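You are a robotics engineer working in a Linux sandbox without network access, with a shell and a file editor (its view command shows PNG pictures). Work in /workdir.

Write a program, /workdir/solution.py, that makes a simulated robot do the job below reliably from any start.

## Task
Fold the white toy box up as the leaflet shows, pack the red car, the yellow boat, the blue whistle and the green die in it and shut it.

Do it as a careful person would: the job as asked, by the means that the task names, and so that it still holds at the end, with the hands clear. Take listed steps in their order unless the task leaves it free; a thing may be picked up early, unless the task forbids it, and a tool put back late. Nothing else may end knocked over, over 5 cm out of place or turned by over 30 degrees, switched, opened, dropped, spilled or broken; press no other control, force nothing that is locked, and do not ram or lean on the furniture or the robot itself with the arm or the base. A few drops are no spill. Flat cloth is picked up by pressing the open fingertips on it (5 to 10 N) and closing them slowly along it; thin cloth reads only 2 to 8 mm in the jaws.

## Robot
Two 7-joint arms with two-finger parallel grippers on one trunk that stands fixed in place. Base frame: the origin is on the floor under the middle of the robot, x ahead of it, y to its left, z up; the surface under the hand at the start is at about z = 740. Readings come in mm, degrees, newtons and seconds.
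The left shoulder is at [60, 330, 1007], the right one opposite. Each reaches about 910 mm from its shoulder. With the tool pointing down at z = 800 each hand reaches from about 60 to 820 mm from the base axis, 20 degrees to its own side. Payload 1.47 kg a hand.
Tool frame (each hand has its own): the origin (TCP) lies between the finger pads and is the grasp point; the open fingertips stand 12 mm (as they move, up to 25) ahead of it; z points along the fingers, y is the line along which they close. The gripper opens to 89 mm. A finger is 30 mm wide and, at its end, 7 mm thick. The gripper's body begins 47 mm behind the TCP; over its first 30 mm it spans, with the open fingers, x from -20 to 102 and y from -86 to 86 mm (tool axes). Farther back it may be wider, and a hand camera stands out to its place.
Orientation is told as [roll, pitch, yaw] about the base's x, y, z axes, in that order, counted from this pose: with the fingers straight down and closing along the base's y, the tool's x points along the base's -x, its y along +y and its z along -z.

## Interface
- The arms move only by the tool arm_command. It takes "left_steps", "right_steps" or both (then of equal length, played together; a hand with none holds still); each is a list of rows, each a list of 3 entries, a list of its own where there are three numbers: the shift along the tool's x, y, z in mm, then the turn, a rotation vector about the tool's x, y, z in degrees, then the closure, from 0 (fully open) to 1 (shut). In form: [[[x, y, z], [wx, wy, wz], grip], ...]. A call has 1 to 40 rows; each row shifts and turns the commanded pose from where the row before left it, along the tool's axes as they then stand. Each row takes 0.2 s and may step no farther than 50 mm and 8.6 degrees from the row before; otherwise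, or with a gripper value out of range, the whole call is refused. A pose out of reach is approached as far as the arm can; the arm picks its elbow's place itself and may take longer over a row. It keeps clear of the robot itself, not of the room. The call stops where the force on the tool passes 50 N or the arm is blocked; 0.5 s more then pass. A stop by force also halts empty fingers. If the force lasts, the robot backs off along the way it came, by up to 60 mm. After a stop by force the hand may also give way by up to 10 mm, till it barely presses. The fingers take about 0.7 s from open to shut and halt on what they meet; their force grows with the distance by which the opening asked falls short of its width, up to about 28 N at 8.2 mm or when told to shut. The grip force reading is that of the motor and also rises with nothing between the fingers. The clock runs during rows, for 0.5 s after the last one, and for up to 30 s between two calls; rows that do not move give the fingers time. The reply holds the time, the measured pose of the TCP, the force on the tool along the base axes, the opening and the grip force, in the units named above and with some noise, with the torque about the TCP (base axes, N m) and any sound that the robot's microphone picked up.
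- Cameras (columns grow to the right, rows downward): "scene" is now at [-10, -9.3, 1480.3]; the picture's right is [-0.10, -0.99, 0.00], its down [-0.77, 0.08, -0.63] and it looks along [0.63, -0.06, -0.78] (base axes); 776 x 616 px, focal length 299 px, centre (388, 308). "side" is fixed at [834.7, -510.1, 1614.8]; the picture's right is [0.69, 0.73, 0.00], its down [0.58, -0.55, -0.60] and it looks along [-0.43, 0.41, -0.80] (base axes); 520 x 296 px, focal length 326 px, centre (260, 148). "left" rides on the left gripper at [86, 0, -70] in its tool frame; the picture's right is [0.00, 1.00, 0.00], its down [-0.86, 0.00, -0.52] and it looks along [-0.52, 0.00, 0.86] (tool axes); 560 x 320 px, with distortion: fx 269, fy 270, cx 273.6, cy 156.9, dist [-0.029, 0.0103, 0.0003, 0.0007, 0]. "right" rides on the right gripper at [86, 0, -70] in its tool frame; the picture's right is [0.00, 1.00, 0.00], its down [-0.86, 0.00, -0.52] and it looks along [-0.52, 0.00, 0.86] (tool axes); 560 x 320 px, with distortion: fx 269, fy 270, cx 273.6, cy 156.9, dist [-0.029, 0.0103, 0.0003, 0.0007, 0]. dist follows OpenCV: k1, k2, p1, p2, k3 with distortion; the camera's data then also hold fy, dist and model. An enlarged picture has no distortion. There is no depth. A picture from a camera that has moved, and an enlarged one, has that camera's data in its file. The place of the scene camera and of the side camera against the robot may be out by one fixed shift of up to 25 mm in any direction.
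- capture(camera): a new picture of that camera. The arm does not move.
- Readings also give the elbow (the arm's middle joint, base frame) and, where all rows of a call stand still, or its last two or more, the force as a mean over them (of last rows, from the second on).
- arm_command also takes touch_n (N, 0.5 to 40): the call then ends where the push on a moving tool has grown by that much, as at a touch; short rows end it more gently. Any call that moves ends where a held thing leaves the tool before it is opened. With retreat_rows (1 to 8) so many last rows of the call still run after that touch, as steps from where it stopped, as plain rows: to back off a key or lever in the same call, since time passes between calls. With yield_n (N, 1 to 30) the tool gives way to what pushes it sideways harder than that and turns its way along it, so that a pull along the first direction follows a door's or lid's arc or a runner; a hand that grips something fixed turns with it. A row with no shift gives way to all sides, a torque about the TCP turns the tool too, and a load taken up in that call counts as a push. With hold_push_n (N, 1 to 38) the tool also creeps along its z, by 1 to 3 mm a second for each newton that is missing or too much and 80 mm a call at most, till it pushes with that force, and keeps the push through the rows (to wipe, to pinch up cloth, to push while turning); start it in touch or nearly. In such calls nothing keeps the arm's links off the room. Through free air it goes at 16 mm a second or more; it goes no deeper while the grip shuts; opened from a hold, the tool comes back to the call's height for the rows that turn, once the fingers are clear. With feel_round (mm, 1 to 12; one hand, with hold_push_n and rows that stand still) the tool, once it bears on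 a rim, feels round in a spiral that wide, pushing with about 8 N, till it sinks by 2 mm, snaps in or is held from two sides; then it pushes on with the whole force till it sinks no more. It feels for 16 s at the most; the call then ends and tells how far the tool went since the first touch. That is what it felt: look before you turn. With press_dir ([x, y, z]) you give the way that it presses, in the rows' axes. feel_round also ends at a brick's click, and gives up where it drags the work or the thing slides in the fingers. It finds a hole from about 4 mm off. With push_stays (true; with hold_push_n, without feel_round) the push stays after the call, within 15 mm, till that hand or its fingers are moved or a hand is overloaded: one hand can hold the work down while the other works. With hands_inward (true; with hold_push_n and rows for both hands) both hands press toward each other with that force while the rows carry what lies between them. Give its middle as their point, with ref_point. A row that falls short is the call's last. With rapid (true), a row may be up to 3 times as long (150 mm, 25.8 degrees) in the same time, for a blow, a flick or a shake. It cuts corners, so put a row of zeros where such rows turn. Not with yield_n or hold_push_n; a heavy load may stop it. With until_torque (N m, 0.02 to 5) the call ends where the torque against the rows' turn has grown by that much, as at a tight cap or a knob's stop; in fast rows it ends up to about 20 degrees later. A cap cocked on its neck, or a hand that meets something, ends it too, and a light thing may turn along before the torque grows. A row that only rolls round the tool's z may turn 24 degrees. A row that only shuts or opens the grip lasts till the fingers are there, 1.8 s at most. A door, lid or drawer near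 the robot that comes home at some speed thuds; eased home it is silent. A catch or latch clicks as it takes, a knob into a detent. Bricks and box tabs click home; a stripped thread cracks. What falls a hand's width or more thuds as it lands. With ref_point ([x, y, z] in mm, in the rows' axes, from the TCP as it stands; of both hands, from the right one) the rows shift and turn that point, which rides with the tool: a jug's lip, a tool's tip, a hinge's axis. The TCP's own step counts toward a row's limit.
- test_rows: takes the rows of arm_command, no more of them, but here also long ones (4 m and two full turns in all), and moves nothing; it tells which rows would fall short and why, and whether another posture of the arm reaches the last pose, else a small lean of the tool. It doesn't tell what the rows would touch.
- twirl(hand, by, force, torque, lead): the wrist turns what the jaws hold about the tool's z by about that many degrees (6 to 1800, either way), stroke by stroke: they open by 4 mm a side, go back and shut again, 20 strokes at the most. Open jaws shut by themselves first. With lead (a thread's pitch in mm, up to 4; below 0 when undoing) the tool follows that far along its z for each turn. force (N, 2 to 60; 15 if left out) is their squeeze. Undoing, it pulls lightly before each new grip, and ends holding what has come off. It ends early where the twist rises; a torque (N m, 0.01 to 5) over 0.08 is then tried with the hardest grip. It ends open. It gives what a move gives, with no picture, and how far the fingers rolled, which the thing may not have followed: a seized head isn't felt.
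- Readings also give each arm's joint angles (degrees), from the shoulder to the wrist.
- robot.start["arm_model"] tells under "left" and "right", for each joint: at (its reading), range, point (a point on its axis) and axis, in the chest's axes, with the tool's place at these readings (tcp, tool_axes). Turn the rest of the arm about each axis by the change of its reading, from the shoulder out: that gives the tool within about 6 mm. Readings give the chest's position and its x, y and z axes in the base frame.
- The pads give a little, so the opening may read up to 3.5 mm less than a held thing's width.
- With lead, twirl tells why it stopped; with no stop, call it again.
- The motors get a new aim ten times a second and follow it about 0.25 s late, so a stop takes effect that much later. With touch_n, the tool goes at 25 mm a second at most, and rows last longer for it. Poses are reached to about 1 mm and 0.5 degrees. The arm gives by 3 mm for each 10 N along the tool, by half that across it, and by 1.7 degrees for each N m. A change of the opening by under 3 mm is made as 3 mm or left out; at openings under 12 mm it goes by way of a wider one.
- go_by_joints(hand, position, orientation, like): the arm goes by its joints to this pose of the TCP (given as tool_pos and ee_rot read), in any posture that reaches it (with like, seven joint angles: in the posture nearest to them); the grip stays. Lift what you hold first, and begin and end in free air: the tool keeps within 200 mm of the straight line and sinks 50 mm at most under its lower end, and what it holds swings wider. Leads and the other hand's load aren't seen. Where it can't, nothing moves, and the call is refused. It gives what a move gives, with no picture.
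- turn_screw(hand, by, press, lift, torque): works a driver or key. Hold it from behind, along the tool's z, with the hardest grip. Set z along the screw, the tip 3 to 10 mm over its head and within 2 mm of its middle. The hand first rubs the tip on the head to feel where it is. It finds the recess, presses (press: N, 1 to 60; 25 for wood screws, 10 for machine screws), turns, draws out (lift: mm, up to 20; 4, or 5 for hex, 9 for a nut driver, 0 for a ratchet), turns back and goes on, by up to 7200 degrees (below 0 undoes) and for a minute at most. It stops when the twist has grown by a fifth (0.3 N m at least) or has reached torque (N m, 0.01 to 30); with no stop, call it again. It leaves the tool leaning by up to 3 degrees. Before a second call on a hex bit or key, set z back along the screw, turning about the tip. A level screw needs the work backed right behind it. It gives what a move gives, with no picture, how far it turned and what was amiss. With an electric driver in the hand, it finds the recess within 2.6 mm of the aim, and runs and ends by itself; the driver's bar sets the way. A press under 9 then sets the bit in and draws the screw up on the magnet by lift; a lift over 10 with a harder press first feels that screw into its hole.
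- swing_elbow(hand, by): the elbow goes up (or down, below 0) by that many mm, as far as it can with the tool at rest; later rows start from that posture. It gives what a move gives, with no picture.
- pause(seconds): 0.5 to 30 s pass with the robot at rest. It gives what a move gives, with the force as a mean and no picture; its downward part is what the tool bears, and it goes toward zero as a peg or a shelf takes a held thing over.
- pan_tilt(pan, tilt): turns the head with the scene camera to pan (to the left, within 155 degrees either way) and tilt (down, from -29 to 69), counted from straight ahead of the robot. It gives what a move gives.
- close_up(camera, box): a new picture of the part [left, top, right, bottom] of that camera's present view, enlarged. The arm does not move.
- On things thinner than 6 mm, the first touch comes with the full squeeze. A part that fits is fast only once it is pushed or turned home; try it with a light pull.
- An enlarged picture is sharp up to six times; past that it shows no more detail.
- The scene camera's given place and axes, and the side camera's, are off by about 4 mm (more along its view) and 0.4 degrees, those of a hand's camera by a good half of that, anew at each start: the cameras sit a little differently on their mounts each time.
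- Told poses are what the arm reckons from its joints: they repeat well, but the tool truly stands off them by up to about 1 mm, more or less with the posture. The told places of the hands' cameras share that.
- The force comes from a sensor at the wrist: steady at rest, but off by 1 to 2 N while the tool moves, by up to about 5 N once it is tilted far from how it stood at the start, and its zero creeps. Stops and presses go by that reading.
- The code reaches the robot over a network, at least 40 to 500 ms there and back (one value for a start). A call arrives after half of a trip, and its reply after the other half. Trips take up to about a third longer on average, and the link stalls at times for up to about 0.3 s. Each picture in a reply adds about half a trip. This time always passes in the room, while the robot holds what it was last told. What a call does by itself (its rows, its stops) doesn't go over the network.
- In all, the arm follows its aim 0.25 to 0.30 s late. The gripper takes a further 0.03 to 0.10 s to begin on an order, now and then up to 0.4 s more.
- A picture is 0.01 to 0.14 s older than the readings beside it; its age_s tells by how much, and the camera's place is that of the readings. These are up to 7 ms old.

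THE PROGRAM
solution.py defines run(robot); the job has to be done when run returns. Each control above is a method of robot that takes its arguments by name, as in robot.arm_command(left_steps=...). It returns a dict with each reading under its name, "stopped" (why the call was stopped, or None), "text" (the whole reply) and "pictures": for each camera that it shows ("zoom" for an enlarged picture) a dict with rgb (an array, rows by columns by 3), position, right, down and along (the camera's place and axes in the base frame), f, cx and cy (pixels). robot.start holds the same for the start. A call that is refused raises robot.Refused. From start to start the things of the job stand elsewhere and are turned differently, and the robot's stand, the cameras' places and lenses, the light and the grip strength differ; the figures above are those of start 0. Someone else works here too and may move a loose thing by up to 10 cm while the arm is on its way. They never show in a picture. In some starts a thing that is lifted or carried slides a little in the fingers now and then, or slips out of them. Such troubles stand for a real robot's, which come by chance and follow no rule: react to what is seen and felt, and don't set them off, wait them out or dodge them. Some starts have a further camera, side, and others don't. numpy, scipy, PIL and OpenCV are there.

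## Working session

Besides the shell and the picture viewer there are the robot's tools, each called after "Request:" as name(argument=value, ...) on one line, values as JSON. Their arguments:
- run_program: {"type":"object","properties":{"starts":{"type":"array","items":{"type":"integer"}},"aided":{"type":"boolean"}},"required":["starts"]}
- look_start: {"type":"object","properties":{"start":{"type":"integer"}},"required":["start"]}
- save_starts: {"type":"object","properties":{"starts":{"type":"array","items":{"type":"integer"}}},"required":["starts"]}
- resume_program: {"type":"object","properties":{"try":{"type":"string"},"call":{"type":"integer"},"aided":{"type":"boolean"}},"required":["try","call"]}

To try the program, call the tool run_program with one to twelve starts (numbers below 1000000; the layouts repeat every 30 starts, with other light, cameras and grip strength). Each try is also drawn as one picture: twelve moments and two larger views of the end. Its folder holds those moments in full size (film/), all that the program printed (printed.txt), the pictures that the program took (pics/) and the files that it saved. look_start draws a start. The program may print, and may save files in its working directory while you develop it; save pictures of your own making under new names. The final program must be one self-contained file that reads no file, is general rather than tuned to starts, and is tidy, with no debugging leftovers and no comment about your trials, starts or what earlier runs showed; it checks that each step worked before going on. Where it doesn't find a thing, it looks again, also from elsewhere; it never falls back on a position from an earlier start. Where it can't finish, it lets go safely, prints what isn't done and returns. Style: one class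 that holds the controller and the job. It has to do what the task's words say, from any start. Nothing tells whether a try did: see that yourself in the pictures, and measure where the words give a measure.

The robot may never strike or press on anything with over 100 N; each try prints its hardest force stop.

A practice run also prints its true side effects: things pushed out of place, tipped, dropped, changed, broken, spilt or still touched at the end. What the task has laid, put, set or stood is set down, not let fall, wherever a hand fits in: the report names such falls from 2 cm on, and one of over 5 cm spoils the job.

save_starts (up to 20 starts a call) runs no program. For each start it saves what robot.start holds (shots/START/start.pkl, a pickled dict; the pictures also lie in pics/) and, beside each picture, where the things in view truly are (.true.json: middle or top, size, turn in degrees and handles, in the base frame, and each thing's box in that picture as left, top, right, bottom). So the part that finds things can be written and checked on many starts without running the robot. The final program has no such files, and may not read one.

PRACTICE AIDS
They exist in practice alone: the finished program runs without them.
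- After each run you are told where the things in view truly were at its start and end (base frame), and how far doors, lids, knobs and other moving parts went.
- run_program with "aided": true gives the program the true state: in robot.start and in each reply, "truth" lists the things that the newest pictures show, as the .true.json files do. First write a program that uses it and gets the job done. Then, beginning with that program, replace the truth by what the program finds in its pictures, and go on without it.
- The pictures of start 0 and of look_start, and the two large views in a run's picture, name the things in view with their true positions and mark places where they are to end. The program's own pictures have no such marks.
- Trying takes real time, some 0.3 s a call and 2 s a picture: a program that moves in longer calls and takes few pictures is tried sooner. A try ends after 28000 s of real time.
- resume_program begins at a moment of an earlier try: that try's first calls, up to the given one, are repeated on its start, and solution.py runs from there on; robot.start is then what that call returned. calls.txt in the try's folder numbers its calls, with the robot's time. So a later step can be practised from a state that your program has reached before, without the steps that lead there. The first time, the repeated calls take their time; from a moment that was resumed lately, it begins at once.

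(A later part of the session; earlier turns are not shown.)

```bash
cd /workdir && sed -n 330,760p dev/job.py
```

```text
    def panel_frames(self, model):
        """Each panel's motion from the flat drawing to the base frame."""
        along = np.array([cos(model["yaw"]), sin(model["yaw"]), 0.0])
        base = np.eye(4)
        base[:3] = np.column_stack([np.cross(along, UP) * np.sign(along[1]), along, UP, [model["x"], model["y"], self.table + 0.8]])
        frames = {None: base}
        for name, (parent, outline) in PANELS.items():
            frames[name] = frames[parent] @ hinge(outline, model[name])
        return np.array([frames[name] for name in PANELS])

    def behind_arms(self, picture, points):
        """Which points the arms hide from this camera."""
        eye = picture["position"]
        rays = points - eye
        lengths = np.linalg.norm(rays, axis=-1)
        hidden = np.zeros(points.shape[:-1], bool)
        for hand in HANDS:
            place, frame = self.pose(hand)
            elbow, wrist = np.array(self.state[hand + "_elbow"]), place - 250 * frame[:, 2]
            jaw = frame[:, 1] * self.state[hand + "_gripper_width"] / 2
            links = [(place + side * jaw + 8 * frame[:, 2], place + side * jaw - 45 * frame[:, 2], 22) for side in (-1, 1)]
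            if picture["camera"] != hand:
                links += [(place - 70 * frame[:, 2], wrist, 60), (wrist, elbow, 75), (elbow, SHOULDER[hand], 80),
                          (place + frame @ [86, 0, -70], place + frame @ [50, 0, -110], 30)]
            for start, end, radius in links:
                for ball in np.linspace(start, end, int(np.linalg.norm(end - start) / radius * 2) + 2) - eye:
                    depth = rays @ ball / lengths
                    hidden |= (ball @ ball - depth ** 2 < radius ** 2) & (depth > 0) & (depth < lengths)
        return hidden

    def panel_hits(self, frames, eye, points):
        """For each panel and point, how far beyond the point the ray from the eye meets the panel."""
        hits = []
        for frame, (_, outline) in zip(frames, PANELS.values()):
            start, rays = (eye - frame[:3, 3]) @ frame[:3, :3], (points - eye) @ frame[:3, :3]
            share = -start[2] / np.where(abs(rays[:, 2]) < 1e-6, 1e-6, rays[:, 2])
            corners = np.array(outline, float)
            edges, spots = np.roll(corners, -1, 0) - corners, (start + share[:, None] * rays)[:, None, :2] - corners
            turns = edges[:, 0] * spots[..., 1] - edges[:, 1] * spots[..., 0]
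            inside = (turns > 0).all(1) | (turns < 0).all(1)
            hits.append(np.where(inside, (share - 1) * np.linalg.norm(rays, axis=1), np.inf))
        return np.array(hits)

    def edges(self, picture, model, span):
        """Where the model's visible edges should be, and how the picture darkens across them within `span` mm."""
        view, frames = remounted(picture, model), self.panel_frames(model)
        eye, own = view["position"], frames[self.rim_panel]
        facing = np.einsum("ij,ij->i", eye - own[:, :3, 3], own[:, :3, 2])
        flat = np.column_stack([self.rim_point, 0.8 * np.sign(facing), np.ones(len(own))])
        points = np.einsum("ijk,ik->ij", own[:, :3], flat)
        outward = np.einsum("ijk,ik->ij", own[:, :3, :2], self.rim_normal)
        others = np.arange(len(PANELS))[:, None] != self.rim_panel
        covered = ((self.panel_hits(frames, eye, points - 2 * outward) < 0) & others).any(0)
        continued = ((self.panel_hits(frames, eye, points + 3 * outward) < 12) & others).any(0)
        pixels = project(view, points)
        normals = (project(view, points + np.cross(outward, own[:, :3, 2])) - pixels) @ [[0, -1], [1, 0]]
        normals *= np.sign(np.einsum("ij,ij->i", normals, project(view, points + outward) - pixels))[:, None]
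        normals /= np.maximum(np.linalg.norm(normals, axis=1, keepdims=True), 1e-9)
        inside = ((pixels > 6) & (pixels < np.array(picture["rgb"].shape[1::-1]) - 6)).all(1)
        seen = inside & ~covered & ~continued & ~self.behind_arms(view, points)
        if seen.sum() < 25:
            raise RuntimeError("the box is hidden")
        distance = np.linalg.norm(points[seen] - eye, axis=1).mean()
        scale = view["f"] / distance
        offsets = np.arange(-int(2 * span * scale) - 4, int(2 * span * scale) + 5) / 2
        profile = sample(picture["white"], pixels[seen, None] + offsets[:, None] * normals[seen, None])
        steps = (profile[:, :-6] - profile[:, 6:]) / (np.maximum(profile[:, :-6], profile[:, 6:]).clip(0) + 40)
        steps = np.where(points[seen, 2:] > self.table + 12, np.maximum(steps, -0.8 * steps), steps)
        best = np.argmax(steps * (1 - 0.5 * (offsets[3:-3] / offsets[-3]) ** 2), axis=1)
        peak = np.maximum(steps - 0.5 * steps[np.arange(len(best)), best, None], 0) * (abs(np.arange(steps.shape[1]) - best[:, None]) < 5)
        return {"panel": self.rim_panel[seen], "flat": flat[seen], "pixel": pixels[seen], "normal": normals[seen], "scale": scale,
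                "offset": peak @ offsets[3:-3] / (peak.sum(1) + 1e-9), "strength": np.clip(steps.max(1) / 0.3 - 0.2, 0, 1),
                "evidence": (np.minimum(steps.max(1), 0.6) - 0.12) @ np.clip(5 * abs(facing[seen]) / distance, 0.4, 1)}

    def fit(self, picture, model, free, spans=(10, 7, 4, 3, 2, 2)):
        """Adjust the `free` values of the model (name: how far it may be off) to the edges in the picture."""
        names, spread = list(free), np.array(list(free.values()))
        model, first = dict(model), np.array([model.get(name, 0.0) for name in free])
        values = first.copy()
        for span in spans:
            edges = self.edges(picture, model, span)

            def across_edges(trial):
                points = np.einsum("ijk,ik->ij", self.panel_frames(trial)[edges["panel"], :3], edges["flat"])
                return np.einsum("ij,ij->i", project(remounted(picture, trial), points) - edges["pixel"], edges["normal"])

            slopes = np.column_stack([across_edges({**model, name: value + 0.05}) / 0.05 for name, value in zip(names, values)])
            step = np.zeros(len(names))
            for tolerance in span * edges["scale"] * np.array([1, 0.5, 0.3, 0.2, 0.2]):
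                weights = edges["strength"] / (1 + ((edges["offset"] - slopes @ step) / tolerance) ** 2) / tolerance ** 2 / 8
                step = np.linalg.solve((slopes.T * weights) @ slopes + np.diag(spread ** -2.0),
                                       (slopes.T * weights) @ edges["offset"] + (first - values) / spread ** 2)
            values = values + step
            model.update(zip(names, values))
        return model

    def support(self, picture, model):
        """The share of the model's visible edges that the picture bears out."""
        return self.edges(picture, model, 1.5)["strength"].mean()

    def ground(self, low, high, step, height=0.0):
        """A grid of points over the table; its rows run along x."""
        x, y = np.meshgrid(np.arange(low[0], high[0], step), np.arange(low[1], high[1], step), indexing="ij")
        return np.stack([x, y, np.full_like(x, self.table + height, float)], -1)

    def silhouette(self, model, eye, grid):
        """The part of the grid that the box covers or hides from the eye."""
        mask = np.zeros(grid.shape[:2], np.uint8)
        for frame, (_, outline) in zip(self.panel_frames(model), PANELS.values()):
            rays = np.array(outline) @ frame[:3, :2].T + frame[:3, 3] - eye
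            cells = (eye + rays * (grid[0, 0, 2] - eye[2]) / rays[:, 2:] - grid[0, 0]) / (grid[1, 0, 0] - grid[0, 0, 0])
            cv2.fillConvexPoly(mask, np.round(cells[:, 1::-1] * 16).astype(np.int32), 1, shift=4)
        return mask

    def search(self, picture, model, yaws):
        """The place and yaw at which the box, as now folded, best matches the white in the picture."""
        grid = self.ground((-150, -750), (1250, 750), 4.0)
        white = sample(picture["white"], project(picture, grid))
        white = np.clip(white / np.percentile(white, 97), 0, 1)
        white[self.behind_arms(picture, grid) | (self.on_map(self.room, grid) < 1)] = 0.3
        middle, best = np.array([model["x"], model["y"]]), (-np.inf, model)
        for yaw in yaws:
            shape = self.silhouette({**model, "yaw": yaw}, picture["position"], self.ground(middle - 340, middle + 340, 4.0))
            outer, inner = cv2.dilate(shape, np.ones((7, 7))) - shape, shape - cv2.erode(shape, np.ones((7, 7)))
            scores = cv2.matchTemplate(white, (inner / inner.sum() - outer / outer.sum()).astype(np.float32), cv2.TM_CCORR)
            _, score, _, (column, row) = cv2.minMaxLoc(scores)
            if score > best[0]:
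                best = score, {**model, "x": grid[row, column, 0] + 340, "y": grid[row, column, 1] + 340, "yaw": yaw}
        return best[1]

    def prepared(self, picture, camera):
        """A picture with its camera's data as arrays, the known mount error taken out and a whiteness channel."""
        rgb = picture["rgb"].astype(np.float32)
        picture = {**picture, **{k: np.array(picture[k], float) for k in ("position", "right", "down", "along")}}
        picture.update(camera=camera, white=cv2.GaussianBlur(2 * rgb[..., 2] - rgb[..., 0], (0, 0), 0.7))
        return remounted(picture, self.mount) if camera == "scene" else picture

    def capture(self, camera):
        return self.prepared(self.call("capture", camera=camera)["pictures"][camera], camera)

    def close_up(self, points):
        """An enlarged scene picture that holds these points."""
        size = np.array(self.overview["rgb"].shape[1::-1])
        pixels = project(self.overview, points)
        half = size * np.clip((np.ptp(pixels, axis=0) / size).max() / 2, 1 / 12, 1 / 2)
        middle = np.clip((pixels.min(0) + pixels.max(0)) / 2, half, size - half)
        reply = self.call("close_up", camera="scene", box=np.r_[middle - half, middle + half].round().astype(int).tolist())
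        return self.prepared(reply["pictures"]["zoom"], "scene")

    def corners(self, model):
        return np.vstack([np.array(outline) @ frame[:3, :2].T + frame[:3, 3]
                          for frame, (_, outline) in zip(self.panel_frames(model), PANELS.values())])

    def box_top(self):
        return max(self.corners(self.box)[:, 2].max(), self.table + 55)

    def set_box(self, model):
        """`along` points from the front wall to the lid; `across` away from the robot."""
        self.box = model
        self.centre = np.array([model["x"], model["y"], self.table])
        self.along = np.array([cos(model["yaw"]), sin(model["yaw"]), 0.0])
        self.across = np.cross(self.along, UP) * np.sign(self.along[1])
        self.front_hand, self.lid_hand = HANDS if self.along[1] < 0 else HANDS[::-1]

    def at(self, a, b, z=0.0):
        return self.centre + a * self.across + b * self.along + z * UP

    def outward(self, hand):
        return self.along if hand == self.lid_hand else -self.along

    def box_picture(self, model):
        corners = self.corners(model)
        return self.close_up(np.vstack([corners + [45, 45, 0], corners - [45, 45, 0], corners + 90 * UP]))

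    def follow(self, picture, model, moved):
        """The model fitted to the picture; the `moved` panels may stand at any angle."""
        if moved:
            model = self.fit(picture, model, POSE, spans=(8, 4, 3))
        for name in moved:
            angles = np.arange(-46.0 if "ear" in name else -1.0, 125, 3)
            merits = [self.edges(picture, {**model, name: angle}, 1.5)["evidence"] - 0.02 * abs(angle - model[name]) for angle in angles]
            model = {**model, name: angles[np.argmax(merits)]}
        free = {name: 6.0 if name in moved else 1.5 for name in PANELS if name in moved or abs(model[name]) > 5}
        return self.fit(picture, model, {**POSE, **free}, spans=(4, 3, 2, 2) if moved else (10, 7, 4, 3, 2, 2))

    def likeliest(self, picture, model, names, guesses):
        """The best fit that begins at one of these sets of angles."""
        def merit(model, span=1.5):
            return (self.edges(picture, model, span)["strength"] - 0.5).sum()

        models = sorted(({**model, **dict(zip(names, guess))} for guess in guesses), key=lambda model: -merit(model, 4))
        free = {**POSE, **dict.fromkeys(names, 12.0)}
        return max((self.fit(picture, model, free, spans=(14, 10, 7, 4, 3, 2, 2)) for model in models[:4]), key=merit)

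    def look(self, model, moved, guesses):
        """How well a new picture bears out the model once it is fitted, and that model."""
        picture = self.box_picture(model)
        for _ in range(3):
            model = self.likeliest(picture, model, moved, guesses) if guesses else self.follow(picture, model, moved)
            if (support := self.support(picture, model)) > 0.8:
                break
            model = self.fit(picture, model, POSE, spans=(16, 10, 7, 5))
            moved = moved if guesses else (*moved, *(name for name in ("back wall", "lid") if name not in moved))
        return support, model

    def locate(self, *moved, guesses=()):
        """Find the box again. If it is not where and as expected, it is sought all over the table, also as last seen."""
        looks = [self.look(self.box, moved, guesses)]
        for model in (self.box, self.seen, self.box):
            if max(support for support, _ in looks) > (0.8 if len(looks) < 3 else 0.65):
                break
            if len(looks) == 3:
                for hand in HANDS:
                    self.withdraw(hand)
            whole = self.capture("scene")
            model = self.search(whole, model, model["yaw"] + np.arange(-45, 46, 3))
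            looks.append(self.look(self.fit(whole, model, POSE, spans=(16, 10, 7, 5)), moved, guesses))
        support, model = max(looks, key=lambda look: look[0])
        if support <= 0.65 or self.on_map(self.room, [model["x"], model["y"]]) < 1:
            raise RuntimeError("the box cannot be made out")
        if model["x"] < self.edge + 45:
            raise RuntimeError("the box is too near the table's edge to be worked on")
        self.seen = dict(model)
        self.set_box(model)

    # ------------------------------------------------------------ survey
    def survey(self):
        """Find the blank, feel the table's height and tie the scene camera to the arms."""
        for hand in HANDS:
            self.withdraw(hand)
        self.overview = self.capture("scene")
        model = self.search(self.overview, self.box, range(0, 360, 3))
        model = self.fit(self.overview, model, {**POSE, "dz": 20.0}, spans=(20, 14, 10, 7, 5))
        self.mount = {"dz": model.pop("dz")}
        self.overview = remounted(self.overview, self.mount)
        self.set_box(model)
        self.locate()
        self.feel_table()
        for _ in range(3):
            self.locate()
            before = self.centre
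            views = [view for hand in HANDS for view in self.hand_views(hand)]
            self.locate()
            if len(views) > 1 and np.linalg.norm(self.centre - before) < 2:
                break
        else:
            raise RuntimeError("the hand cameras do not find the blank")
        self.set_box({**self.box, **{key: np.mean([model[key] for _, model in views]) for key in POSE}})
        picture = self.box_picture(self.box)
        model = self.fit(picture, self.box, {"dx": 30.0, "dy": 30.0}, spans=(45, 35, 25, 16, 10))
        model = self.fit(picture, model, dict(zip(MOUNT, (15, 15, 15, 0.4, 0.4, 0.4))))
        self.mount = {key: self.mount.get(key, 0.0) + model[key] for key in MOUNT}
        self.overview = self.capture("scene")
        for picture in [self.overview] + [picture for picture, _ in views]:
            floor = np.array([[self.at(a, b, 2) for a in range(-70, 71, 10)] for b in range(-50, 110, 10)])
            colours = sample(picture["rgb"], project(picture, floor)).reshape(-1, 3)
            self.gains[picture["camera"]] = 1 / np.percentile(colours, 70, axis=0).astype(np.float32)
        self.edge = self.find_edge()
        self.map_table()

    def feel_table(self):
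        hand = self.nearest_hand(self.centre)
        self.travel(hand, self.at(-20, 20, 35), tool_frame([1, 0]), 0.0)
        if not self.shift(hand, -60 * UP, speed=25, touch_n=6):
            raise RuntimeError("the finger does not meet the blank")
        self.pressed[hand] = self.press(hand, 4)
        self.table = self.tip(hand)[2] - 1.6
        self.withdraw(hand)

    def hand_views(self, hand):
        """Two looks at the blank from opposite sides, in whose mean the hand camera's own error cancels."""
        over = self.at(-50, 60, 200)
        reach = over[:2] - SHOULDER[hand][:2]
        over[:2] -= unit(reach) * max(np.linalg.norm(reach) - 600, 0)
        views = []
        for side in (-1, 1):
            self.travel(hand, over, tool_frame([0, side]), 0.0)
            self.wait(0.5)
            picture = self.capture(hand)
            model = self.fit(picture, self.box, POSE, spans=(45, 35, 25, 16, 10, 7))
            model = self.fit(picture, model, {**POSE, **dict(zip(MOUNT, (0.1, 0.1, 3, 0.25, 0.25, 0.01)))}, spans=(7, 5, 4, 3, 3))
            if self.support(picture, model) > 0.7:
                views.append((picture, model))
        self.withdraw(hand)
        return views if len(views) == 2 else []

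    def colours(self, picture, grid):
        """Hue, saturation and brightness over the grid, with the card as white."""
        return cv2.cvtColor(sample(picture["rgb"], project(picture, grid)) * self.gains[picture["camera"]], cv2.COLOR_RGB2HSV)

    def table_colours(self, picture, grid):
        """The colours over the grid, the table's own colour, and where the blank lies."""
        colours = self.colours(picture, grid)
        card = self.silhouette(self.box, picture["position"], grid)
        around = (cv2.dilate(card, np.ones((21, 21))) > card) & (colours[..., 2] > 0.1)
        return colours, np.median(colours[around], axis=0), cv2.dilate(card, np.ones((5, 5)))

    def find_edge(self):
        """The x at which the table's colour begins."""
        grid = self.ground((50, -450), (self.centre[0] + 100, 450), 1.5)
        colours, table, card = self.table_colours(self.overview, grid)
        likeness = np.clip(1 - np.linalg.norm((colours - table) / [25, 0.4, 0.4 * table[2]], axis=-1), 0, 1)
        rise = ((likeness[4:] - likeness[:-4]) * (1 - card[2:-2])).sum(1)
        return grid[np.argmax(np.convolve(rise, np.ones(3), "same")) + 2, 0, 0]

    def map_table(self):
        """Find the toys, and how far each spot of the table is from anything else."""
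        self.grid = self.ground((100, -700), (1100, 700), 4.0)
        colours, table, card = self.table_colours(self.overview, self.grid)
        bare = (abs(colours - table)[..., :2] < [10, 0.18]).all(-1) & (colours[..., 2] > 0.5 * table[2])
        free = cv2.medianBlur(bare.astype(np.uint8), 5) | card
        self.toy_ground = free.copy()
        for name in TOYS:
            free[np.linalg.norm(self.grid - self.find_toy(name)[0], axis=-1) < 48] = 1
        row = np.searchsorted(self.grid[:, 0, 0], self.edge + 16)
        free[:row] = free[row]
        blocked = cv2.morphologyEx(1 - free, cv2.MORPH_OPEN, np.ones((3, 3)))
        self.room = 4 * cv2.distanceTransform(1 - blocked, cv2.DIST_L2, 5)
        for hand in HANDS:
            ys = self.grid[0, :, 1] * np.sign(SHOULDER[hand][1])
            end = ys[(ys > 300) & (self.room[0] < 1)].min(initial=700)
            self.leeway[hand] = max(end - 150 - abs(SHOULDER[hand][1]), 5.0)

    def on_map(self, layer, places):
        cells = np.clip((np.asarray(places)[..., :2] - self.grid[0, 0, :2]) / 4, 0, np.array(layer.shape) - 1).round().astype(int)
        return layer[cells[..., 0], cells[..., 1]]

    # ------------------------------------------------------------ toys
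    def toy_blobs(self, picture, name, low, high, step):
        """Patches with a toy's colour, the likeliest first, as (misfit in size, middle, long axis)."""
        (length, width, height), (first, last), _ = TOYS[name]
        grid = self.ground(low, high, step, 0.6 * height)
        hue, saturation, value = cv2.split(self.colours(picture, grid))
        mask = ((hue - first) % 360 < last - first) & (saturation > (0.4 if first < 45 else 0.22)) & (value > 0.2)
        mask = cv2.morphologyEx(cv2.medianBlur(mask.astype(np.uint8), 3), cv2.MORPH_CLOSE, np.ones((int(7 / step) | 1,) * 2))
        blobs = []
        for contour in cv2.findContours(mask, cv2.RETR_EXTERNAL, cv2.CHAIN_APPROX_NONE)[0]:
            _, sides, angle = cv2.minAreaRect(contour)
            moments = cv2.moments(contour)
            if moments["m00"] < 4:
                continue
            angle += 90 * (sides[1] > sides[0])
            middle = np.r_[grid[0, 0, :2] + step * np.array([moments["m01"], moments["m10"]]) / moments["m00"], self.table]
            axis, ray = np.array([sin(angle), cos(angle), 0.0]), middle - picture["position"]
            smear = 0.5 * height * abs(np.array([ray @ axis, ray @ np.cross(UP, axis)]) / ray[2])
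            size = step * (np.sort(sides)[::-1] + 1)
            blobs.append((abs(np.log(size / (smear + [length, width]))).sum(), middle, axis))
        return sorted(blobs, key=lambda blob: blob[0])

    def sighting(self, picture, name, near, radius):
        """A toy's middle and long axis if the picture shows it within `radius` of a place."""
        blobs = self.toy_blobs(picture, name, near[:2] - radius, near[:2] + radius, 1.0)
        return blobs[0][1:] if blobs and blobs[0][0] < 0.65 else None

    def find_toy(self, name):
        """Seek a toy with the scene camera and, if that fails, with the hand cameras."""
        low, high = (self.edge - 10, -650), (1000, 650)
        blobs = [blob for blob in self.toy_blobs(self.capture("scene"), name, low, high, 2.0) if blob[0] < 2]
        among_things = cv2.blur(1.0 - self.toy_ground, (31, 31))
        for _, middle, _ in sorted(blobs, key=lambda blob: blob[0] + 3 * self.on_map(among_things, blob[1]))[:2]:
            picture = self.close_up(middle + 70 * np.array([[1, 1, 0], [1, -1, 0], [-1, 1, 0], [-1, -1, 0]]))
            if found := self.sighting(picture, name, middle, 60):
                self.toys[name] = found
                return found
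        for y in sorted((-300, -100, 100, 300), key=lambda y: abs(y - self.toys.get(name, [self.centre])[0][1])):
            over = np.array([self.edge + 280, y, self.table + 260])
            hand = self.nearest_hand(over)
            self.travel(hand, over, self.within_reach(hand, over, tool_frame([1, 0], [-1, 0, 0], 15)), 0.0)
            found = self.sighting(self.capture(hand), name, over, 300)
            self.withdraw(hand)
            if found:
                self.toys[name] = found
                return found
        raise RuntimeError("the %s is not to be seen" % name)

    def grip_on(self, hand, name):
        """The fingertip place, frame and opening that take a toy with the gripper clear of what is round it.

        Grips that have been tried on it where it lies are shunned."""
        (length, width, _), (middle, axis) = TOYS[name][0], self.toys[name]
        tried = [camera for place, camera in self.grips if np.linalg.norm(place - middle) < 30]
        frames = self.panel_frames(self.box)[self.rim_panel]
        things = [np.einsum("ijk,ik->ij", frames[:, :3, :2], self.rim_point) + frames[:, :3, 3]]
        things += [self.footprint(other) + 15 * UP for other in self.toys if other != name]
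        things = np.vstack(things)
        things = things[things[:, 2] > self.table + 8]
        grips = []
        for spin in range(0, 360, 90):
            span, camera = length if spin % 180 else width, turn(UP, spin) @ axis
            for toward, lean in [(0, 0)] + [(toward, lean) for toward in range(0, 360, 45) for lean in (12, 24, 36)]:
                frame = self.within_reach(hand, middle + 60 * UP, tool_frame(camera, turn(UP, toward) @ axis, lean))
                lift = FINGER * abs(frame[2, 0]) + (span / 2 + 10) * abs(frame[2, 1])
                tip = middle + (3 + lift) * UP + FINGER * frame[2, 0] * frame[:, 0] * [1, 1, 0]
                x, y, z = ((things - tip) @ frame).T
                # How deep anything reaches into the fingers, the gripper's body or the camera.
                depth = max(np.minimum.reduce([x - back, front - x, side - abs(y), -z - above]).max(initial=0)
                            for back, front, side, above in [(-20, 20, span / 2 + 24, -20), (-42, 42, 92, 50), (0, 110, 50, 58)])
                body = tip + np.array([[0, 45, -80], [0, -45, -80], [70, 0, -80], [0, 0, -200]]) @ frame.T
                cost = 4 * depth + np.maximum(45 - self.on_map(self.room, body), 0).sum() + 2 * lift + 6 * span * abs(frame[2, 1])
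                cost += 1.5 * abs(span - self.usual_span(name)) + 40 * sum(camera @ other > 0.7 for other in tried)
                grips.append((cost + 0.05 * abs(heading(camera)) + 100 * (abs(heading(camera)) > 130), tip, frame, span + 24.0))
        return min(grips, key=lambda grip: grip[0])[1:]

    def usual_span(self, name):
        return TOYS[name][0][0 if name in HELD_END_TO_END else 1]

    def footprint(self, name):
        (length, width, _), (middle, axis) = TOYS[name][0], self.toys[name]
        return np.array([middle + a * length * axis + b * width * np.cross(UP, axis) for a in (-0.5, 0, 0.5) for b in (-0.5, 0, 0.5)])

    def pick(self, name):
        """Take a toy up. Returns the hand that holds it."""
        hand = self.nearest_hand(self.find_toy(name)[0])
        for _ in range(3):
            tip, frame, opening = self.grip_on(hand, name)
            self.travel(hand, tip - 90 * frame[:, 2], self.within_reach(hand, tip - 90 * frame[:, 2], frame), opening)
            found = self.sighting(self.capture(hand), name, tip, 150)
            if not found:
                break
            self.toys[name], before = found, frame
            tip, frame, opening = self.grip_on(hand, name)
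            if np.linalg.norm(self.tip(hand) + 90 * frame[:, 2] - tip) < 25 and np.trace(before.T @ frame) > 1 + 2 * cos(35):
                break
        self.grips.append((self.toys[name][0], frame[:, 0]))
        if not found:
            raise RuntimeError("the hand camera does not show the " + name)
        self.move(hand, (tip - 60 * frame[:, 2], frame, opening), (tip - 28 * frame[:, 2], frame, opening), speed=120)
        if self.move(hand, (tip, frame, opening), speed=25, touch_n=7):
            raise RuntimeError("a finger met something beside the " + name)
        if self.jaws(hand, 0.0) < 10:
            raise RuntimeError("the fingers missed the " + name)
```

```bash
cd /workdir && sed -n 760,1060p dev/job.py
```

```text
            raise RuntimeError("the fingers missed the " + name)
        return hand

    def route(self, hand, start, goal):
        """Two stops on a short way that keeps over the table, clear of the raised lid and of what stands about."""
        a, b = np.moveaxis((self.grid - self.centre) @ np.column_stack([self.across, self.along]), -1, 0)
        near_lid = np.hypot(np.maximum(abs(a) - 83, 0), np.maximum(abs(b - 175) - 50, 0)) + 1000 * (self.box["back wall"] < 12)
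        lacks = [110 - self.room, 105 - near_lid, self.edge + 70 - self.grid[..., 0],
                 np.linalg.norm((self.grid - SHOULDER[hand])[..., :2], axis=-1) - 720]
        toll = 1 + (np.maximum(lacks, 0) ** 2).sum(0) / 200

        def cost(here, there):
            return np.linalg.norm(there - here, axis=-1) * self.on_map(toll, np.linspace(here, there, 30)).mean(0)

        spots = np.vstack([start, goal, self.grid[::8, ::8][toll[::8, ::8] < 15]])
        totals = np.array([cost(start, spot) + cost(spot, spots) for spot in spots]) + cost(spots, goal)
        return spots[list(np.unravel_index(np.argmin(totals), totals.shape))]

    def carry(self, hand, goal, height, camera):
        """Carry a toy low, with its underside at this height, and set it down."""
        tip, frame, _ = self.aimed(hand)
        hang = tip[2] - self.table + 28 * np.linalg.norm(frame[:2, 2])
        level = self.table + height + hang
        way = [(tip - frame[:, 2] * (level - tip[2]) / -frame[2, 2], frame, 0.0)]
        stops = np.vstack([way[0][0], self.route(hand, way[0][0], goal), goal])
        stops[:, 2] = level
        runs = np.cumsum(np.linalg.norm(np.diff(stops, axis=0), axis=1) + 1)
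        for stop, run in zip(stops[1:], runs):
            turned = self.between(hand, frame, tool_frame(camera), min(run / min(runs[-1], 120), 1))
            way.append((stop, self.within_reach(hand, stop, turned), 0.0))
        self.move(hand, *way, (goal + (20 + hang) * UP, way[-1][1], 0.0), speed=150)
        if self.state[hand + "_gripper_width"] < 10:
            raise RuntimeError("the toy slipped out")
        self.set_down(hand, goal[2])

    def set_down(self, hand, surface):
        self.shift(hand, UP * (surface - 1 - self.aimed(hand)[0][2]), speed=20, touch_n=4)
        self.jaws(hand, self.state[hand + "_gripper_width"] + 12)
        self.shift(hand, 85 * UP)

    def free_spot(self, name, crowding):
        """The nearest spot for a toy that is, as far as can be, out of the blank's way, in reach and clear of other things."""
        spots, here = self.grid[::3, ::3].reshape(-1, 3), self.toys[name][0]
        reach = np.linalg.norm((spots - SHOULDER[self.nearest_hand(here)])[:, :2], axis=1)
        lacks = [1.5 * (88 - self.on_map(crowding, spots)), 0.7 * (95 - self.on_map(self.room, spots)),
                 2 * (self.edge + 70 - spots[:, 0]), abs(reach - 480) - 200]
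        lacks += [85 - np.linalg.norm(spots - place, axis=1) for other, (place, _) in self.toys.items() if other != name]
        return spots[np.argmin(np.linalg.norm(spots - here, axis=1) + (np.maximum(lacks, 0) ** 2).sum(0))]

    def clear_away(self, name, crowding):
        """Move a toy that lies in the blank's way."""
        def attempt():
            hand = self.pick(name)
            self.carry(hand, self.free_spot(name, crowding), 40, self.aim[hand][1][:, 0])

        def done():
            here = self.find_toy(name)[0]
            return self.on_map(crowding, here) > 72 or np.linalg.norm(self.free_spot(name, crowding) - here) < 20

        self.achieve("the %s is in the way" % name, attempt, done, tries=6)

    def packed(self, name):
        """Whether a toy lies in the box, with room for the lid's wings and flap to go in beside it."""
        self.find_toy(name)
        offsets = self.footprint(name) - self.centre
        return abs(offsets @ self.across).max() < 80 and abs(offsets @ self.along - 6).max() < 67

    def pack(self, name):
        def attempt():
            self.locate()
            hand = self.pick(name)
            # Turning the camera toward the arm's own side draws the elbow in; the other way would swing it out.
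            side = np.sign(SHOULDER[hand][1])
            camera = [0, side if side * self.split(hand, self.aim[hand][1])[3] > -45 else -side]
            if abs(self.state[hand + "_gripper_width"] - self.usual_span(name)) > 14:
                camera = [1, 0]
            self.carry(hand, self.at(*TOYS[name][2], 1.6), 68, camera)

        self.achieve("the %s is not in the box" % name, attempt, lambda: self.packed(name), tries=6)

    # ------------------------------------------------------------ making room
    def work_place(self):
        """Where to fold: square to the robot, clear of the leaflet, the near wing well on or off the table."""
        y = -50 * np.sign(self.along[1])

        def cost(x):
            far_side = [(x + 138, y + b * np.sign(self.along[1])) for b in range(-140, 261, 20)]
            depth = x - self.edge
            return abs(x - 500) + 10 * max(95 - self.on_map(self.room, far_side).min(), 0) + 1000 * (depth < 96 or 116 < depth < 148)

        return {"x": min(np.arange(self.edge, self.edge + 300, 2), key=cost), "y": y, "yaw": 90 * np.sign(self.along[1])}

    def slide_way(self, goal):
        """The box's poses on the way to the goal."""
        change = {key: goal[key] - self.box[key] for key in POSE}
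        change["yaw"] = (change["yaw"] + 180) % 360 - 180
        return [{**self.box, **{key: self.box[key] + change[key] * share for key in POSE}} for share in np.linspace(0, 1, 9)]

    def make_room(self, goal):
        swept = np.bitwise_or.reduce([self.silhouette(model, 1e5 * UP, self.grid) for model in self.slide_way(goal)])
        crowding = 4 * cv2.distanceTransform(1 - swept, cv2.DIST_L2, 5)
        for name in TOYS:
            self.clear_away(name, crowding)

    def slide_box(self, tolerance=6):
        """Take the box by its near side wall and slide it to the work place."""
        goal = self.work_place()

        def attempt():
            self.make_room(goal)
            self.locate()
            hand, lean = self.front_hand, -4.0
            tip, frame = self.at(-86 - 20 * sin(lean), 0, 21), tool_frame(self.outward(hand), -self.across, lean)
            self.travel(hand, tip, frame, 36.0)
            self.pinch(hand)
            way = []
            for model in self.slide_way(goal)[1:]:
                spin = turn(UP, model["yaw"] - self.box["yaw"])
                way.append(([model["x"], model["y"], self.table] + spin @ (tip - self.centre), spin @ frame, 0.0))
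            self.move(hand, *way, speed=60)
            self.jaws(hand, 36.0)
            self.set_box(model)

        def done():
            self.locate()
            return np.linalg.norm(self.centre[:2] - [goal["x"], goal["y"]]) < tolerance and abs(self.along[0]) < 0.007 * tolerance

        self.achieve("the blank is not at the work place", attempt, done)

    # ------------------------------------------------------------ steps and their checks
    def recover(self, hand):
        """After a mishap: set down or release what is between the fingers and rise."""
        if hand in self.pressed:
            return self.let_up(hand)
        self.settle(hand)
        opening = self.state[hand + "_gripper_width"]
        if self.width[hand] < 1 and opening > 12:
            self.set_down(hand, self.table)
        elif self.tip(hand)[2] < self.table + 150:
            self.jaws(hand, max(opening, 12.0))
            self.shift(hand, -60 * self.aim[hand][1][:, 2], speed=80, loose=60)

    def let_go(self):
        """Free the working hand before the holding one, and take the upper hand away before the lower."""
        for action, order in [(self.recover, lambda hand: hand in self.pressed), (self.withdraw, lambda hand: -self.tip(hand)[2])]:
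            for hand in sorted(HANDS, key=order):
                try:
                    action(hand)
                except RuntimeError as trouble:
                    print("While letting go:", trouble)

    def achieve(self, shortfall, attempt, done, tries=4):
        """Repeat an attempt till the look that follows it shows the step done."""
        for _ in range(tries):
            if done():
                return
            try:
                attempt()
            except RuntimeError as trouble:
                print("Trying again:", trouble)
                self.let_go()
            for hand in sorted(HANDS, key=lambda hand: hand in self.pressed):
                self.withdraw(hand)
        if not done():
            raise RuntimeError(shortfall)

    def crease(self, least, attempt, *names, loose=()):
        """Fold till these panels stand at the `least` angle or more; the `loose` ones may move with them."""
        def done():
            self.locate(*names, *loose)
            return min(self.box[name] for name in names) >= least

        self.achieve("the %s will not stay up" % " or ".join(names), attempt, done, tries=5)

    # ------------------------------------------------------------ folding moves
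    def yielding(self, hand, place):
        """The shift of the aim that adds one newton of downward push, and no sideways one."""
        arm = place - SHOULDER[hand]
        reach = np.linalg.norm(arm[:2])
        return -UP * 0.15 + 1.5e-6 * reach * (arm[2] * np.r_[arm[:2], 0] / reach - reach * UP)

    def press(self, hand, newtons):
        """Press straight down from just above a surface; returns the shift of the aim."""
        idle, tip = self.force(hand)[2], self.aimed(hand)[0]
        step = self.yielding(hand, tip)
        self.move(hand, (tip - 3 * UP, *self.aimed(hand)[1:]),
                  (tip - 3 * UP + step * newtons, *self.aimed(hand)[1:]), speed=30, loose=45)
        for _ in range(2):
            missing = newtons - (self.force(hand)[2] - idle)
            if abs(missing) > 2 + 0.05 * newtons:
                self.shift(hand, step * np.clip(missing, -12, 12), speed=30, loose=45)
        if self.force(hand)[2] - idle < 0.5 * newtons - 3:
            raise RuntimeError("the finger finds nothing to press on")
        return self.aimed(hand)[0] - tip

    def hold_down(self, hand, a, b, lean=25.0, newtons=36.0):
        """Pin the box with a fingertip, and see that it still lies where it was seen."""
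        for _ in range(3):
            before, tip = self.centre, self.at(a, b, 5 + 7 * sin(lean))
            self.travel(hand, tip, self.within_reach(hand, tip, tool_frame(self.across, self.outward(hand), lean)), 0.0)
            self.pressed[hand] = self.press(hand, newtons)
            self.locate()
            if hand in self.pressed and np.linalg.norm(self.centre - before) < 8:
                return
            self.withdraw(hand)
        raise RuntimeError("the box does not lie still")

    def pinch(self, hand):
        if self.jaws(hand, 0.0) < 0.8:
            raise RuntimeError("the fingers missed the card")

    def let_up(self, hand):
        tip, frame, width = self.aimed(hand)
        tip = tip - self.pressed.pop(hand)
        self.move(hand, (tip, frame, width), (tip + 15 * UP, frame, width), speed=60, loose=40)
        self.settle(hand)

    def lift_edge(self, hand, crease, inward, length, frame, angle):
        """Push on the free edge of a low panel and rise with it, so that it buckles up to about 43 degrees."""
        start = crease - inward * (length * cos(angle) + FINGER + 4) + max(length * sin(angle) - 7, 3) * UP
        self.travel(hand, start, frame, 0.0)
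        for _ in range(4):
            idle = self.force(hand)
            if angle < 10:
                self.press(hand, 3)
            for _ in range(12):
                force = self.force(hand) - idle
                if (missing := PRY + force @ inward) < 1:
                    break
                # Pushing away from the shoulder digs the fingertip in, so it is eased up as it goes.
                self.shift(hand, inward * min(0.3 * missing + 0.4, 2.5) + 0.2 * max(force[2] - 3, 0) * UP, speed=6, loose=40)
            if self.ride_up(hand, inward, length, idle, self.tip(hand)[2] - (start[2] - self.table - 3)):
                return
            self.settle(hand)
            self.move(hand, (np.r_[start[:2], self.tip(hand)[2] + 4] - inward * 3, frame, 0.0),
                      (start + 4 * UP, frame, 0.0), (start, frame, 0.0), speed=80)
        raise RuntimeError("a panel keeps slipping off the finger")

    def ride_up(self, hand, inward, length, idle, ground):
        """Follow the arc of a panel's edge with a steady push. False if the edge slips off."""
        while True:
            force, height = self.force(hand) - idle, max(self.tip(hand)[2] - ground, 0)
            if -force @ inward < 1 or height > 0.62 * length:
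                return -force @ inward >= 1
            heights = height + (np.linspace(0, min(9, 0.68 * length - height), 5) if height > 1 else np.array([0, 2.5]))
            runs = np.sqrt(length ** 2 - height ** 2) - np.sqrt(length ** 2 - heights ** 2)
            firmer = np.clip(0.3 * (PRY * (1 - height / length) + force @ inward), -1.5, 1.5) + (0.2 * force[2] * inward[0] if height <= 1 else 0)
            tip, frame, width = self.aimed(hand)
            self.move(hand, *[(tip + (z - height) * UP + (run + firmer) * inward, frame, width)
                              for z, run in zip(heights[1:], runs[1:])], speed=30, loose=40)

    def pry(self, hand, crease, inward, length, camera, angle):
        """Raise a low panel past upright."""
        frame = tool_frame(camera)
        self.lift_edge(hand, crease, inward, length, frame, angle)
        self.move(hand, *[(crease - inward * (FINGER + length * cos(t)) + UP * (length * sin(t) - 5), frame, 0.0)
                          for t in (58, 70, 82, 94, 104)], speed=50, loose=15)
        self.move(hand, (crease - inward * (0.45 * length + FINGER) + UP * (length - 8), frame, 0.0),
                  (crease - inward * (length + FINGER) + UP * 0.65 * length, frame, 0.0), speed=100, loose=15)
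        self.settle(hand)

    def overfold(self, hand, hinge, inward, length, camera, angle, seconds):
        """Sweep a raised panel over to `angle` and hold it there, so that it stays upright."""
        frame = tool_frame(camera)
        radius = length - 12

        def touching(t, r):
            return hinge - inward * (r * cos(t) + sin(t) + FINGER) + UP * (1 + r * sin(t) - cos(t)), frame, 0.0

        start = (hinge - inward * (length + FINGER) + UP * 0.35 * length, frame, 0.0)
        arc = [(hinge - inward * (FINGER + 7) + UP * (radius - 12), frame, 0.0), touching(115, radius - 7)]
        arc += [touching(t, radius) for t in np.linspace(132, angle, 3)]
        self.move(hand, start, *arc, speed=60, loose=15)
        self.wait(seconds)
        self.move(hand, *arc[-2::-1], start, speed=80)

    def fold_panel(self, hand, now, crease, inward, length, camera, angle, seconds=8):
        """Fold a panel that stands at `now` degrees, by way of `angle`, so that it stays upright."""
        if now < 40:
            self.pry(hand, crease, inward, length, camera, now)
        else:
            self.travel(hand, crease - inward * (length + FINGER) + UP * 0.35 * length, tool_frame(camera), 0.0)
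        self.overfold(hand, crease, inward, length, camera, angle + 5 * (now > 70), seconds)

    def fold_side(self, side):
        name, sign = side + " side", SIDES[side]

        def attempt():
            holder = HANDS[int(self.across[1] < 0)] if side == "near" else self.lid_hand
            worker, end = HANDS[holder == "left"], self.outward(holder) @ self.along
            if -8 < self.at(sign * 138.3, -20 * end)[0] - self.edge < 15 and self.box[name] < 10:
                self.hold_down(holder, 0, 50, lean=0, newtons=10)
                self.push(holder, -UP, 10, [np.array([-4.0, 0, 0])] * 9)
                self.pressed[holder] = np.zeros(3)
                return self.set_box({**self.box, "x": self.box["x"] - 26})
            self.hold_down(holder, -sign * 50, 40 * end)
            self.fold_panel(worker, self.box[name], self.at(sign * 86, -20 * end), -sign * self.across, 52.3, self.across, 152)
            self.box.update(zip(family(name), (88.0, -12.0, -12.0)))

        self.crease(82, attempt, name, loose=family(name)[1:])
```

```bash
cd /workdir && sed -n 1060,1340p dev/job.py
```

```text
    def fold_ear(self, hand, side, end, now):
        """Sweep an ear that stands at `now` degrees in about its upright crease and hold it there."""
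        frame = tool_frame(self.across)

        def touching(t):
            a, b = 86 - 38 * sin(t) + 16 * cos(t), 69.7 + 38 * cos(t) + 16 * sin(t)
            return self.at(side * a, end * b, 14), frame, 0.0

        self.travel(hand, *touching(min(now - 20, -30)))
        self.move(hand, *[touching(t) for t in np.linspace(-10, 153 if now < 70 else 160, 12)], speed=70)
        self.wait(8)
        self.move(hand, *[touching(t) for t in (125, 105, 85, 62)], speed=100)
        self.shift(hand, 60 * UP)

    def fold_ears(self, which, end):
        holder, worker = (self.front_hand, self.lid_hand)[::end]
        ears = {"%s %s ear" % (side, which): sign for side, sign in SIDES.items()}

        def attempt():
            self.hold_down(holder, 0, -end * 45, lean=20, newtons=12)
            for name, sign in ears.items():
                if self.box[name] < 86:
                    self.fold_ear(worker, sign, end, self.box[name])
                    self.box[name] = 90.0

        self.crease(85, attempt, *ears)

    def front_point(self, out, z):
        return self.at(0, -72 - out, z)

    def raise_front(self):
        """Stand the inner wall up, pinch it and carry it over the front crease, which raises the front wall."""
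        hand = self.front_hand
        self.fold_panel(hand, self.box["wall top"] + self.box["inner wall"], self.front_point(54, 0), self.along, 54, -self.along, 140, 2)
        self.box.update({"wall top": 45.0, "inner wall": 45.0})
        frame = tool_frame(self.across)
        self.travel(hand, self.front_point(58, 26), frame, 44.0)
        self.move(hand, (self.front_point(55, 26), frame, 0.0), speed=60)
        self.move(hand, *[(self.front_point(55 * cos(t), 23 + 55.5 * sin(t)), frame, 0.0) for t in range(10, 91, 10)], speed=40, loose=15)
        self.wait(5)
        self.move(hand, *[(self.front_point(55 * cos(t), 23 + 55.5 * sin(t)), frame, 0.0) for t in (80, 70, 60)], speed=60, loose=15)
        self.jaws(hand, 40.0)
        self.shift(hand, 45 * UP)

    def roll_over(self):
        hand = self.front_hand

        def straddle(out, z, lean, width):
            frame = tool_frame(self.across, -self.along, lean)
            gap = frame[:, 1] * np.sign(frame[:, 1] @ -self.along)
            return self.front_point(out, z) + 20 * self.across + gap * width / 2, frame, width

        self.travel(hand, *straddle(75, 72, 0, 40))
        self.move(hand, *[straddle(*p) for p in [(10, 72, 15, 40), (-15, 68, 25, 40), (-30, 60, 25, 37), (-32, 52, 22, 37)]], speed=40)
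        for p in [(-31.5, 45, 16, 37), (-31, 38, 10, 33.5), (-30, 30, 5, 33.5), (-28, 22, 0, 30), (-24, 17, 0, 26)]:
            self.move(hand, straddle(*p), speed=40, loose=25)
        self.withdraw(self.lid_hand)
        for p in [(-18, 15, 0, 20), (-10, 16, 0, 14)]:
            self.move(hand, straddle(*p), speed=30, loose=25)

    def lock_front(self):
        """With the double wall between the fingers, press on its top with the palm till the tabs click home."""
        hand = self.front_hand
        frame = tool_frame(self.across, -self.across, 45)
        self.move(hand, (self.at(25, -69.5, 32), frame, 14.0), speed=50)
        self.move(hand, (self.at(25, -69.5, 21), frame, 14.0), speed=30, loose=15)
        for width, newtons in [(5, 12), (5, 36), (9, 38), (16, 4), (0, 4), (4, 20), (7, 38), (10, 38)]:
            self.width[hand] = width
            self.push(hand, -UP, newtons, [np.zeros(3)] * 14)
            if self.clicks >= 2:
                break
        self.width[hand] = 22.0
        self.push(hand, -UP, 30, [np.zeros(3)] * 8)
        self.shift(hand, 50 * UP, loose=40)

    def fold_front(self):
        walls = ("front wall", "wall top", "inner wall")

        def attempt():
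            self.hold_down(self.lid_hand, 0, 48)
            if self.box["front wall"] < 35:
                self.raise_front()
            self.box.update(zip(walls, (52.0, 50.0, 50.0)))
            self.roll_over()
            self.box.update(dict.fromkeys(family("floor")[1:], 89.5))
            self.lock_front()

        def done():
            self.locate(*walls, guesses=[(90, 90, 90)] if self.clicks >= 2 else [(0, 0, 0), (0, 40, 40), (52, 50, 50), (90, 90, 90)])
            return self.clicks >= 2

        self.achieve("the front wall's tabs have not clicked into their slots", attempt, done)

    def swing_tray(self, *angles):
        """Take the tray by its near wall and turn it about the back crease through these angles."""
        hand = self.lid_hand

        def swung(t, width, back=0.0):
            spin = turn(np.cross(UP, self.along), t)
            frame = spin @ tool_frame(-self.along, -self.along, 25)
            return self.at(-86, 72, 0.8) + spin @ (UP * 27 - self.along * 82) - back * frame[:, 2], frame, width

        now = self.box["floor"]
        self.travel(hand, *swung(now, 30.0, 55))
        self.move(hand, swung(now, 30.0), speed=80)
        self.pinch(hand)
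        for angle in angles:
            self.move(hand, *[swung(t, 0.0) for t in np.linspace(now, angle, int(abs(angle - now) / 8) + 2)[1:]], speed=50, loose=15)
            if self.state[hand + "_gripper_width"] < 0.8:
                raise RuntimeError("the tray slipped out of the fingers")
            now = angle
            self.tuck_elbow(hand)
            if angle >= 90:
                self.wait(12)
        self.jaws(hand, 24.0)
        self.move(hand, swung(now, 24.0, 60))

    def fold_back(self):
        """Fold the back crease. The tray is the part that rises, so the lid's flaps stay on the table to be pried up."""
        def attempt():
            if self.box["floor"] < 5:
                self.slide_box(10)
            self.swing_tray(50, 60, 70, 80, 91, 42)
            self.box.update({"floor": 44.0, "back wall": 0.0})

        def done():
            self.locate("floor", "back wall")
            return self.box["floor"] > 30 and self.box["back wall"] < 4

        self.achieve("the back crease does not stay folded", attempt, done)

    def fold_wing(self, side):
        name, sign = side + " wing", SIDES[side]

        def attempt():
            self.hold_down(self.front_hand, -sign * 45, 168, lean=20)
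            self.fold_panel(self.lid_hand, self.box[name], self.at(sign * 82.5, 212), -sign * self.across, 45, self.across, 155)
            self.box[name] = 91.0

        self.crease(88, attempt, name)

    def fold_flap(self):
        """The flap is left a little short of square: pressing on the front wall, it is what holds the lid down."""
        def attempt():
            self.hold_down(self.front_hand, 0, 164, lean=20)
            self.fold_panel(self.lid_hand, self.box["flap"], self.at(0, 261.1), -self.along, 44.4, self.along, 138)
            self.box["flap"] = 81.0

        self.crease(76, attempt, "flap")

    def stand_tray(self):
        """Lower the tray onto the table, which raises the lid."""
        def attempt():
            self.swing_tray(0)
            self.box.update({"back wall": self.box["floor"] - 5, "floor": 0.0})

        def done():
            self.locate("floor", "back wall")
            return self.box["floor"] < 5

        self.achieve("the tray does not stand on the table", attempt, done)

    def astride(self, fingertip, lean, side):
        """Pose with the jaws open along the box and the leading (side 1) or the rear (side -1) fingertip at a place."""
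        frame = self.within_reach(self.lid_hand, fingertip + 33 * side * self.along, tool_frame(self.across, self.along, lean))
        return fingertip + side * 33 * frame[:, 1] * np.sign(frame[:, 1] @ self.along), frame, 66.0

    def pushing_lid(self, wall, lid, radius):
        """The leading finger behind the lid, `radius` from its crease, with the back wall and the lid at these angles."""
        t = wall + lid
        lean = np.clip(0.6 * t, 15, 47)
        place = self.at(0, 80 + 52.1 * cos(wall) + radius * cos(t), 52.1 * sin(wall) + radius * sin(t))
        return self.astride(place - (25 * (self.along * sin(lean) + UP * cos(lean)) if t < 70 else 0), lean, 1)

    def hooked(self, lid):
        """The leading finger holds the lid at this angle; the rear one, behind the back wall, keeps the box from sliding."""
        return self.astride(self.at(0, 74.3, 45), 96 - lid, -1)

    def tucking(self, b, z, lean=35):
        """Pose with the fingers' leading corner at this place before the front wall."""
        frame = tool_frame(-self.along, -self.along, lean)
        return self.at(0, b, z) + FINGER * frame[:, 0], frame, 0.0

    def raise_lid(self):
        """Stand the back wall up and tip the lid forward, while the other hand pins the front wall."""
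        wall, lid = self.box["back wall"], self.box["lid"]
        if lid < 20:
            way = [(t, 0, 137) for t in range(20, 66, 15)] + [(80, 0, 112), (90, 10, 75), (90, 30, 58)]
        else:
            # A lid that is already bent is pushed low down, so that the back wall stands up before the wings come down.
            way = [(wall - 10, lid, 35), (70, 35, 30), (90, 30, 30), (90, 42, 52)]
        self.travel(self.front_hand, *self.tucking(-64, 61, 20))
        self.pressed[self.front_hand] = self.press(self.front_hand, 15)
        tip, frame, width = self.pushing_lid(*way[0])
        self.travel(self.lid_hand, tip + 25 * self.along, frame, width)
        self.move(self.lid_hand, *[self.pushing_lid(*state) for state in way], self.hooked(49), speed=70)
        self.let_up(self.front_hand)
        self.move(self.front_hand, self.tucking(-100, 80, 25), self.tucking(-135, 125), speed=100)

    def shut_lid(self):
        """Swing the lid over, and tuck its flap in with the other hand."""
        worker, helper = self.lid_hand, self.front_hand
        if self.box["back wall"] + self.box["lid"] < 125:
            self.raise_lid()
        else:
            tip, frame, width = self.hooked(49)
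            self.travel(worker, tip + 25 * self.along, frame, width)
            self.travel(helper, *self.tucking(-135, 125))
        self.move(worker, self.hooked(49), self.hooked(58), self.hooked(66), speed=20)
        sweep = [(-118, 142), (-88, 140), (-89, 108), (-84, 90), (-72, 78), (-59, 72)]
        self.move(helper, *[self.tucking(b, z) for b, z in sweep], speed=40)
        if self.move(worker, self.hooked(72), self.hooked(76), speed=10, touch_n=10):
            raise RuntimeError("the flap does not go in")
        self.move(helper, self.tucking(-70, 72), self.tucking(-135, 120, 25), speed=50)
        self.withdraw(helper)
        self.move(worker, self.hooked(83), self.hooked(90), speed=15)
        self.wait(15)
        self.shift(worker, 25 * UP + 5 * self.along, speed=20)

    def press_lid(self):
        """Press on the lid's front edge till the flap is in to its end."""
        hand = self.lid_hand
        self.travel(hand, self.at(0, -42, 80), tool_frame(self.along), 44.0)
        self.shift(hand, -29 * UP, speed=20, loose=12)
        self.wait(15)
        self.shift(hand, 25 * UP, speed=20)
        self.wait(5)

    def shut(self):
        def attempt():
            if self.lid_gap() > 35:
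                self.shut_lid()
            else:
                self.press_lid()

        def done():
            self.locate("back wall", "lid", guesses=[(wall, lid) for wall in (10, 22, 29, 36, 43, 50, 88) for lid in range(0, 94, 4)])
            return self.lid_gap() < 4.5

        self.achieve("the lid is not shut", attempt, done)

    def lid_gap(self):
        """How far the lid's front edge stands above the front wall."""
        if self.box["back wall"] < 75:
            return np.inf
        return 52.1 * (sin(self.box["back wall"]) - 1) + 137 * sin(self.box["back wall"] + self.box["lid"])

    # ------------------------------------------------------------ the job
    def place_blank(self):
        self.make_room(self.work_place())
        self.fold_side("near")
        self.slide_box()

    def steps(self):
        return [("find the blank and the toys", self.survey),
                ("fold up the near side", self.place_blank),
                ("fold up the far side", lambda: self.fold_side("far")),
                ("fold in the front ears", lambda: self.fold_ears("front", -1)),
                ("fold in the back ears", lambda: self.fold_ears("back", 1)),
                ("fold and lock the front wall", self.fold_front),
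                ("fold up the back wall and lid", self.fold_back),
                ("fold the lid's flap", self.fold_flap),
                *[("fold the %s wing" % side, lambda side=side: self.fold_wing(side)) for side in SIDES],
                ("stand the box on its floor", self.stand_tray),
                *[("pack the " + name, lambda name=name: self.pack(name)) for name in TOYS],
                ("see that all toys are still in the box", lambda: [self.pack(name) for name in TOYS]),
                ("shut the lid", self.shut)]

    def run(self):
        steps, setbacks = self.steps(), 0
        while steps and setbacks < 3:
            try:
                steps[0][1]()
                steps.pop(0)
            except Exception as trouble:
                print("Could not %s: %s" % (steps[0][0], trouble))
                setbacks += 1
                self.let_go()
        print("Not done: " + "; ".join(name for name, _ in steps) if steps else "The box is folded, packed and shut.")
```

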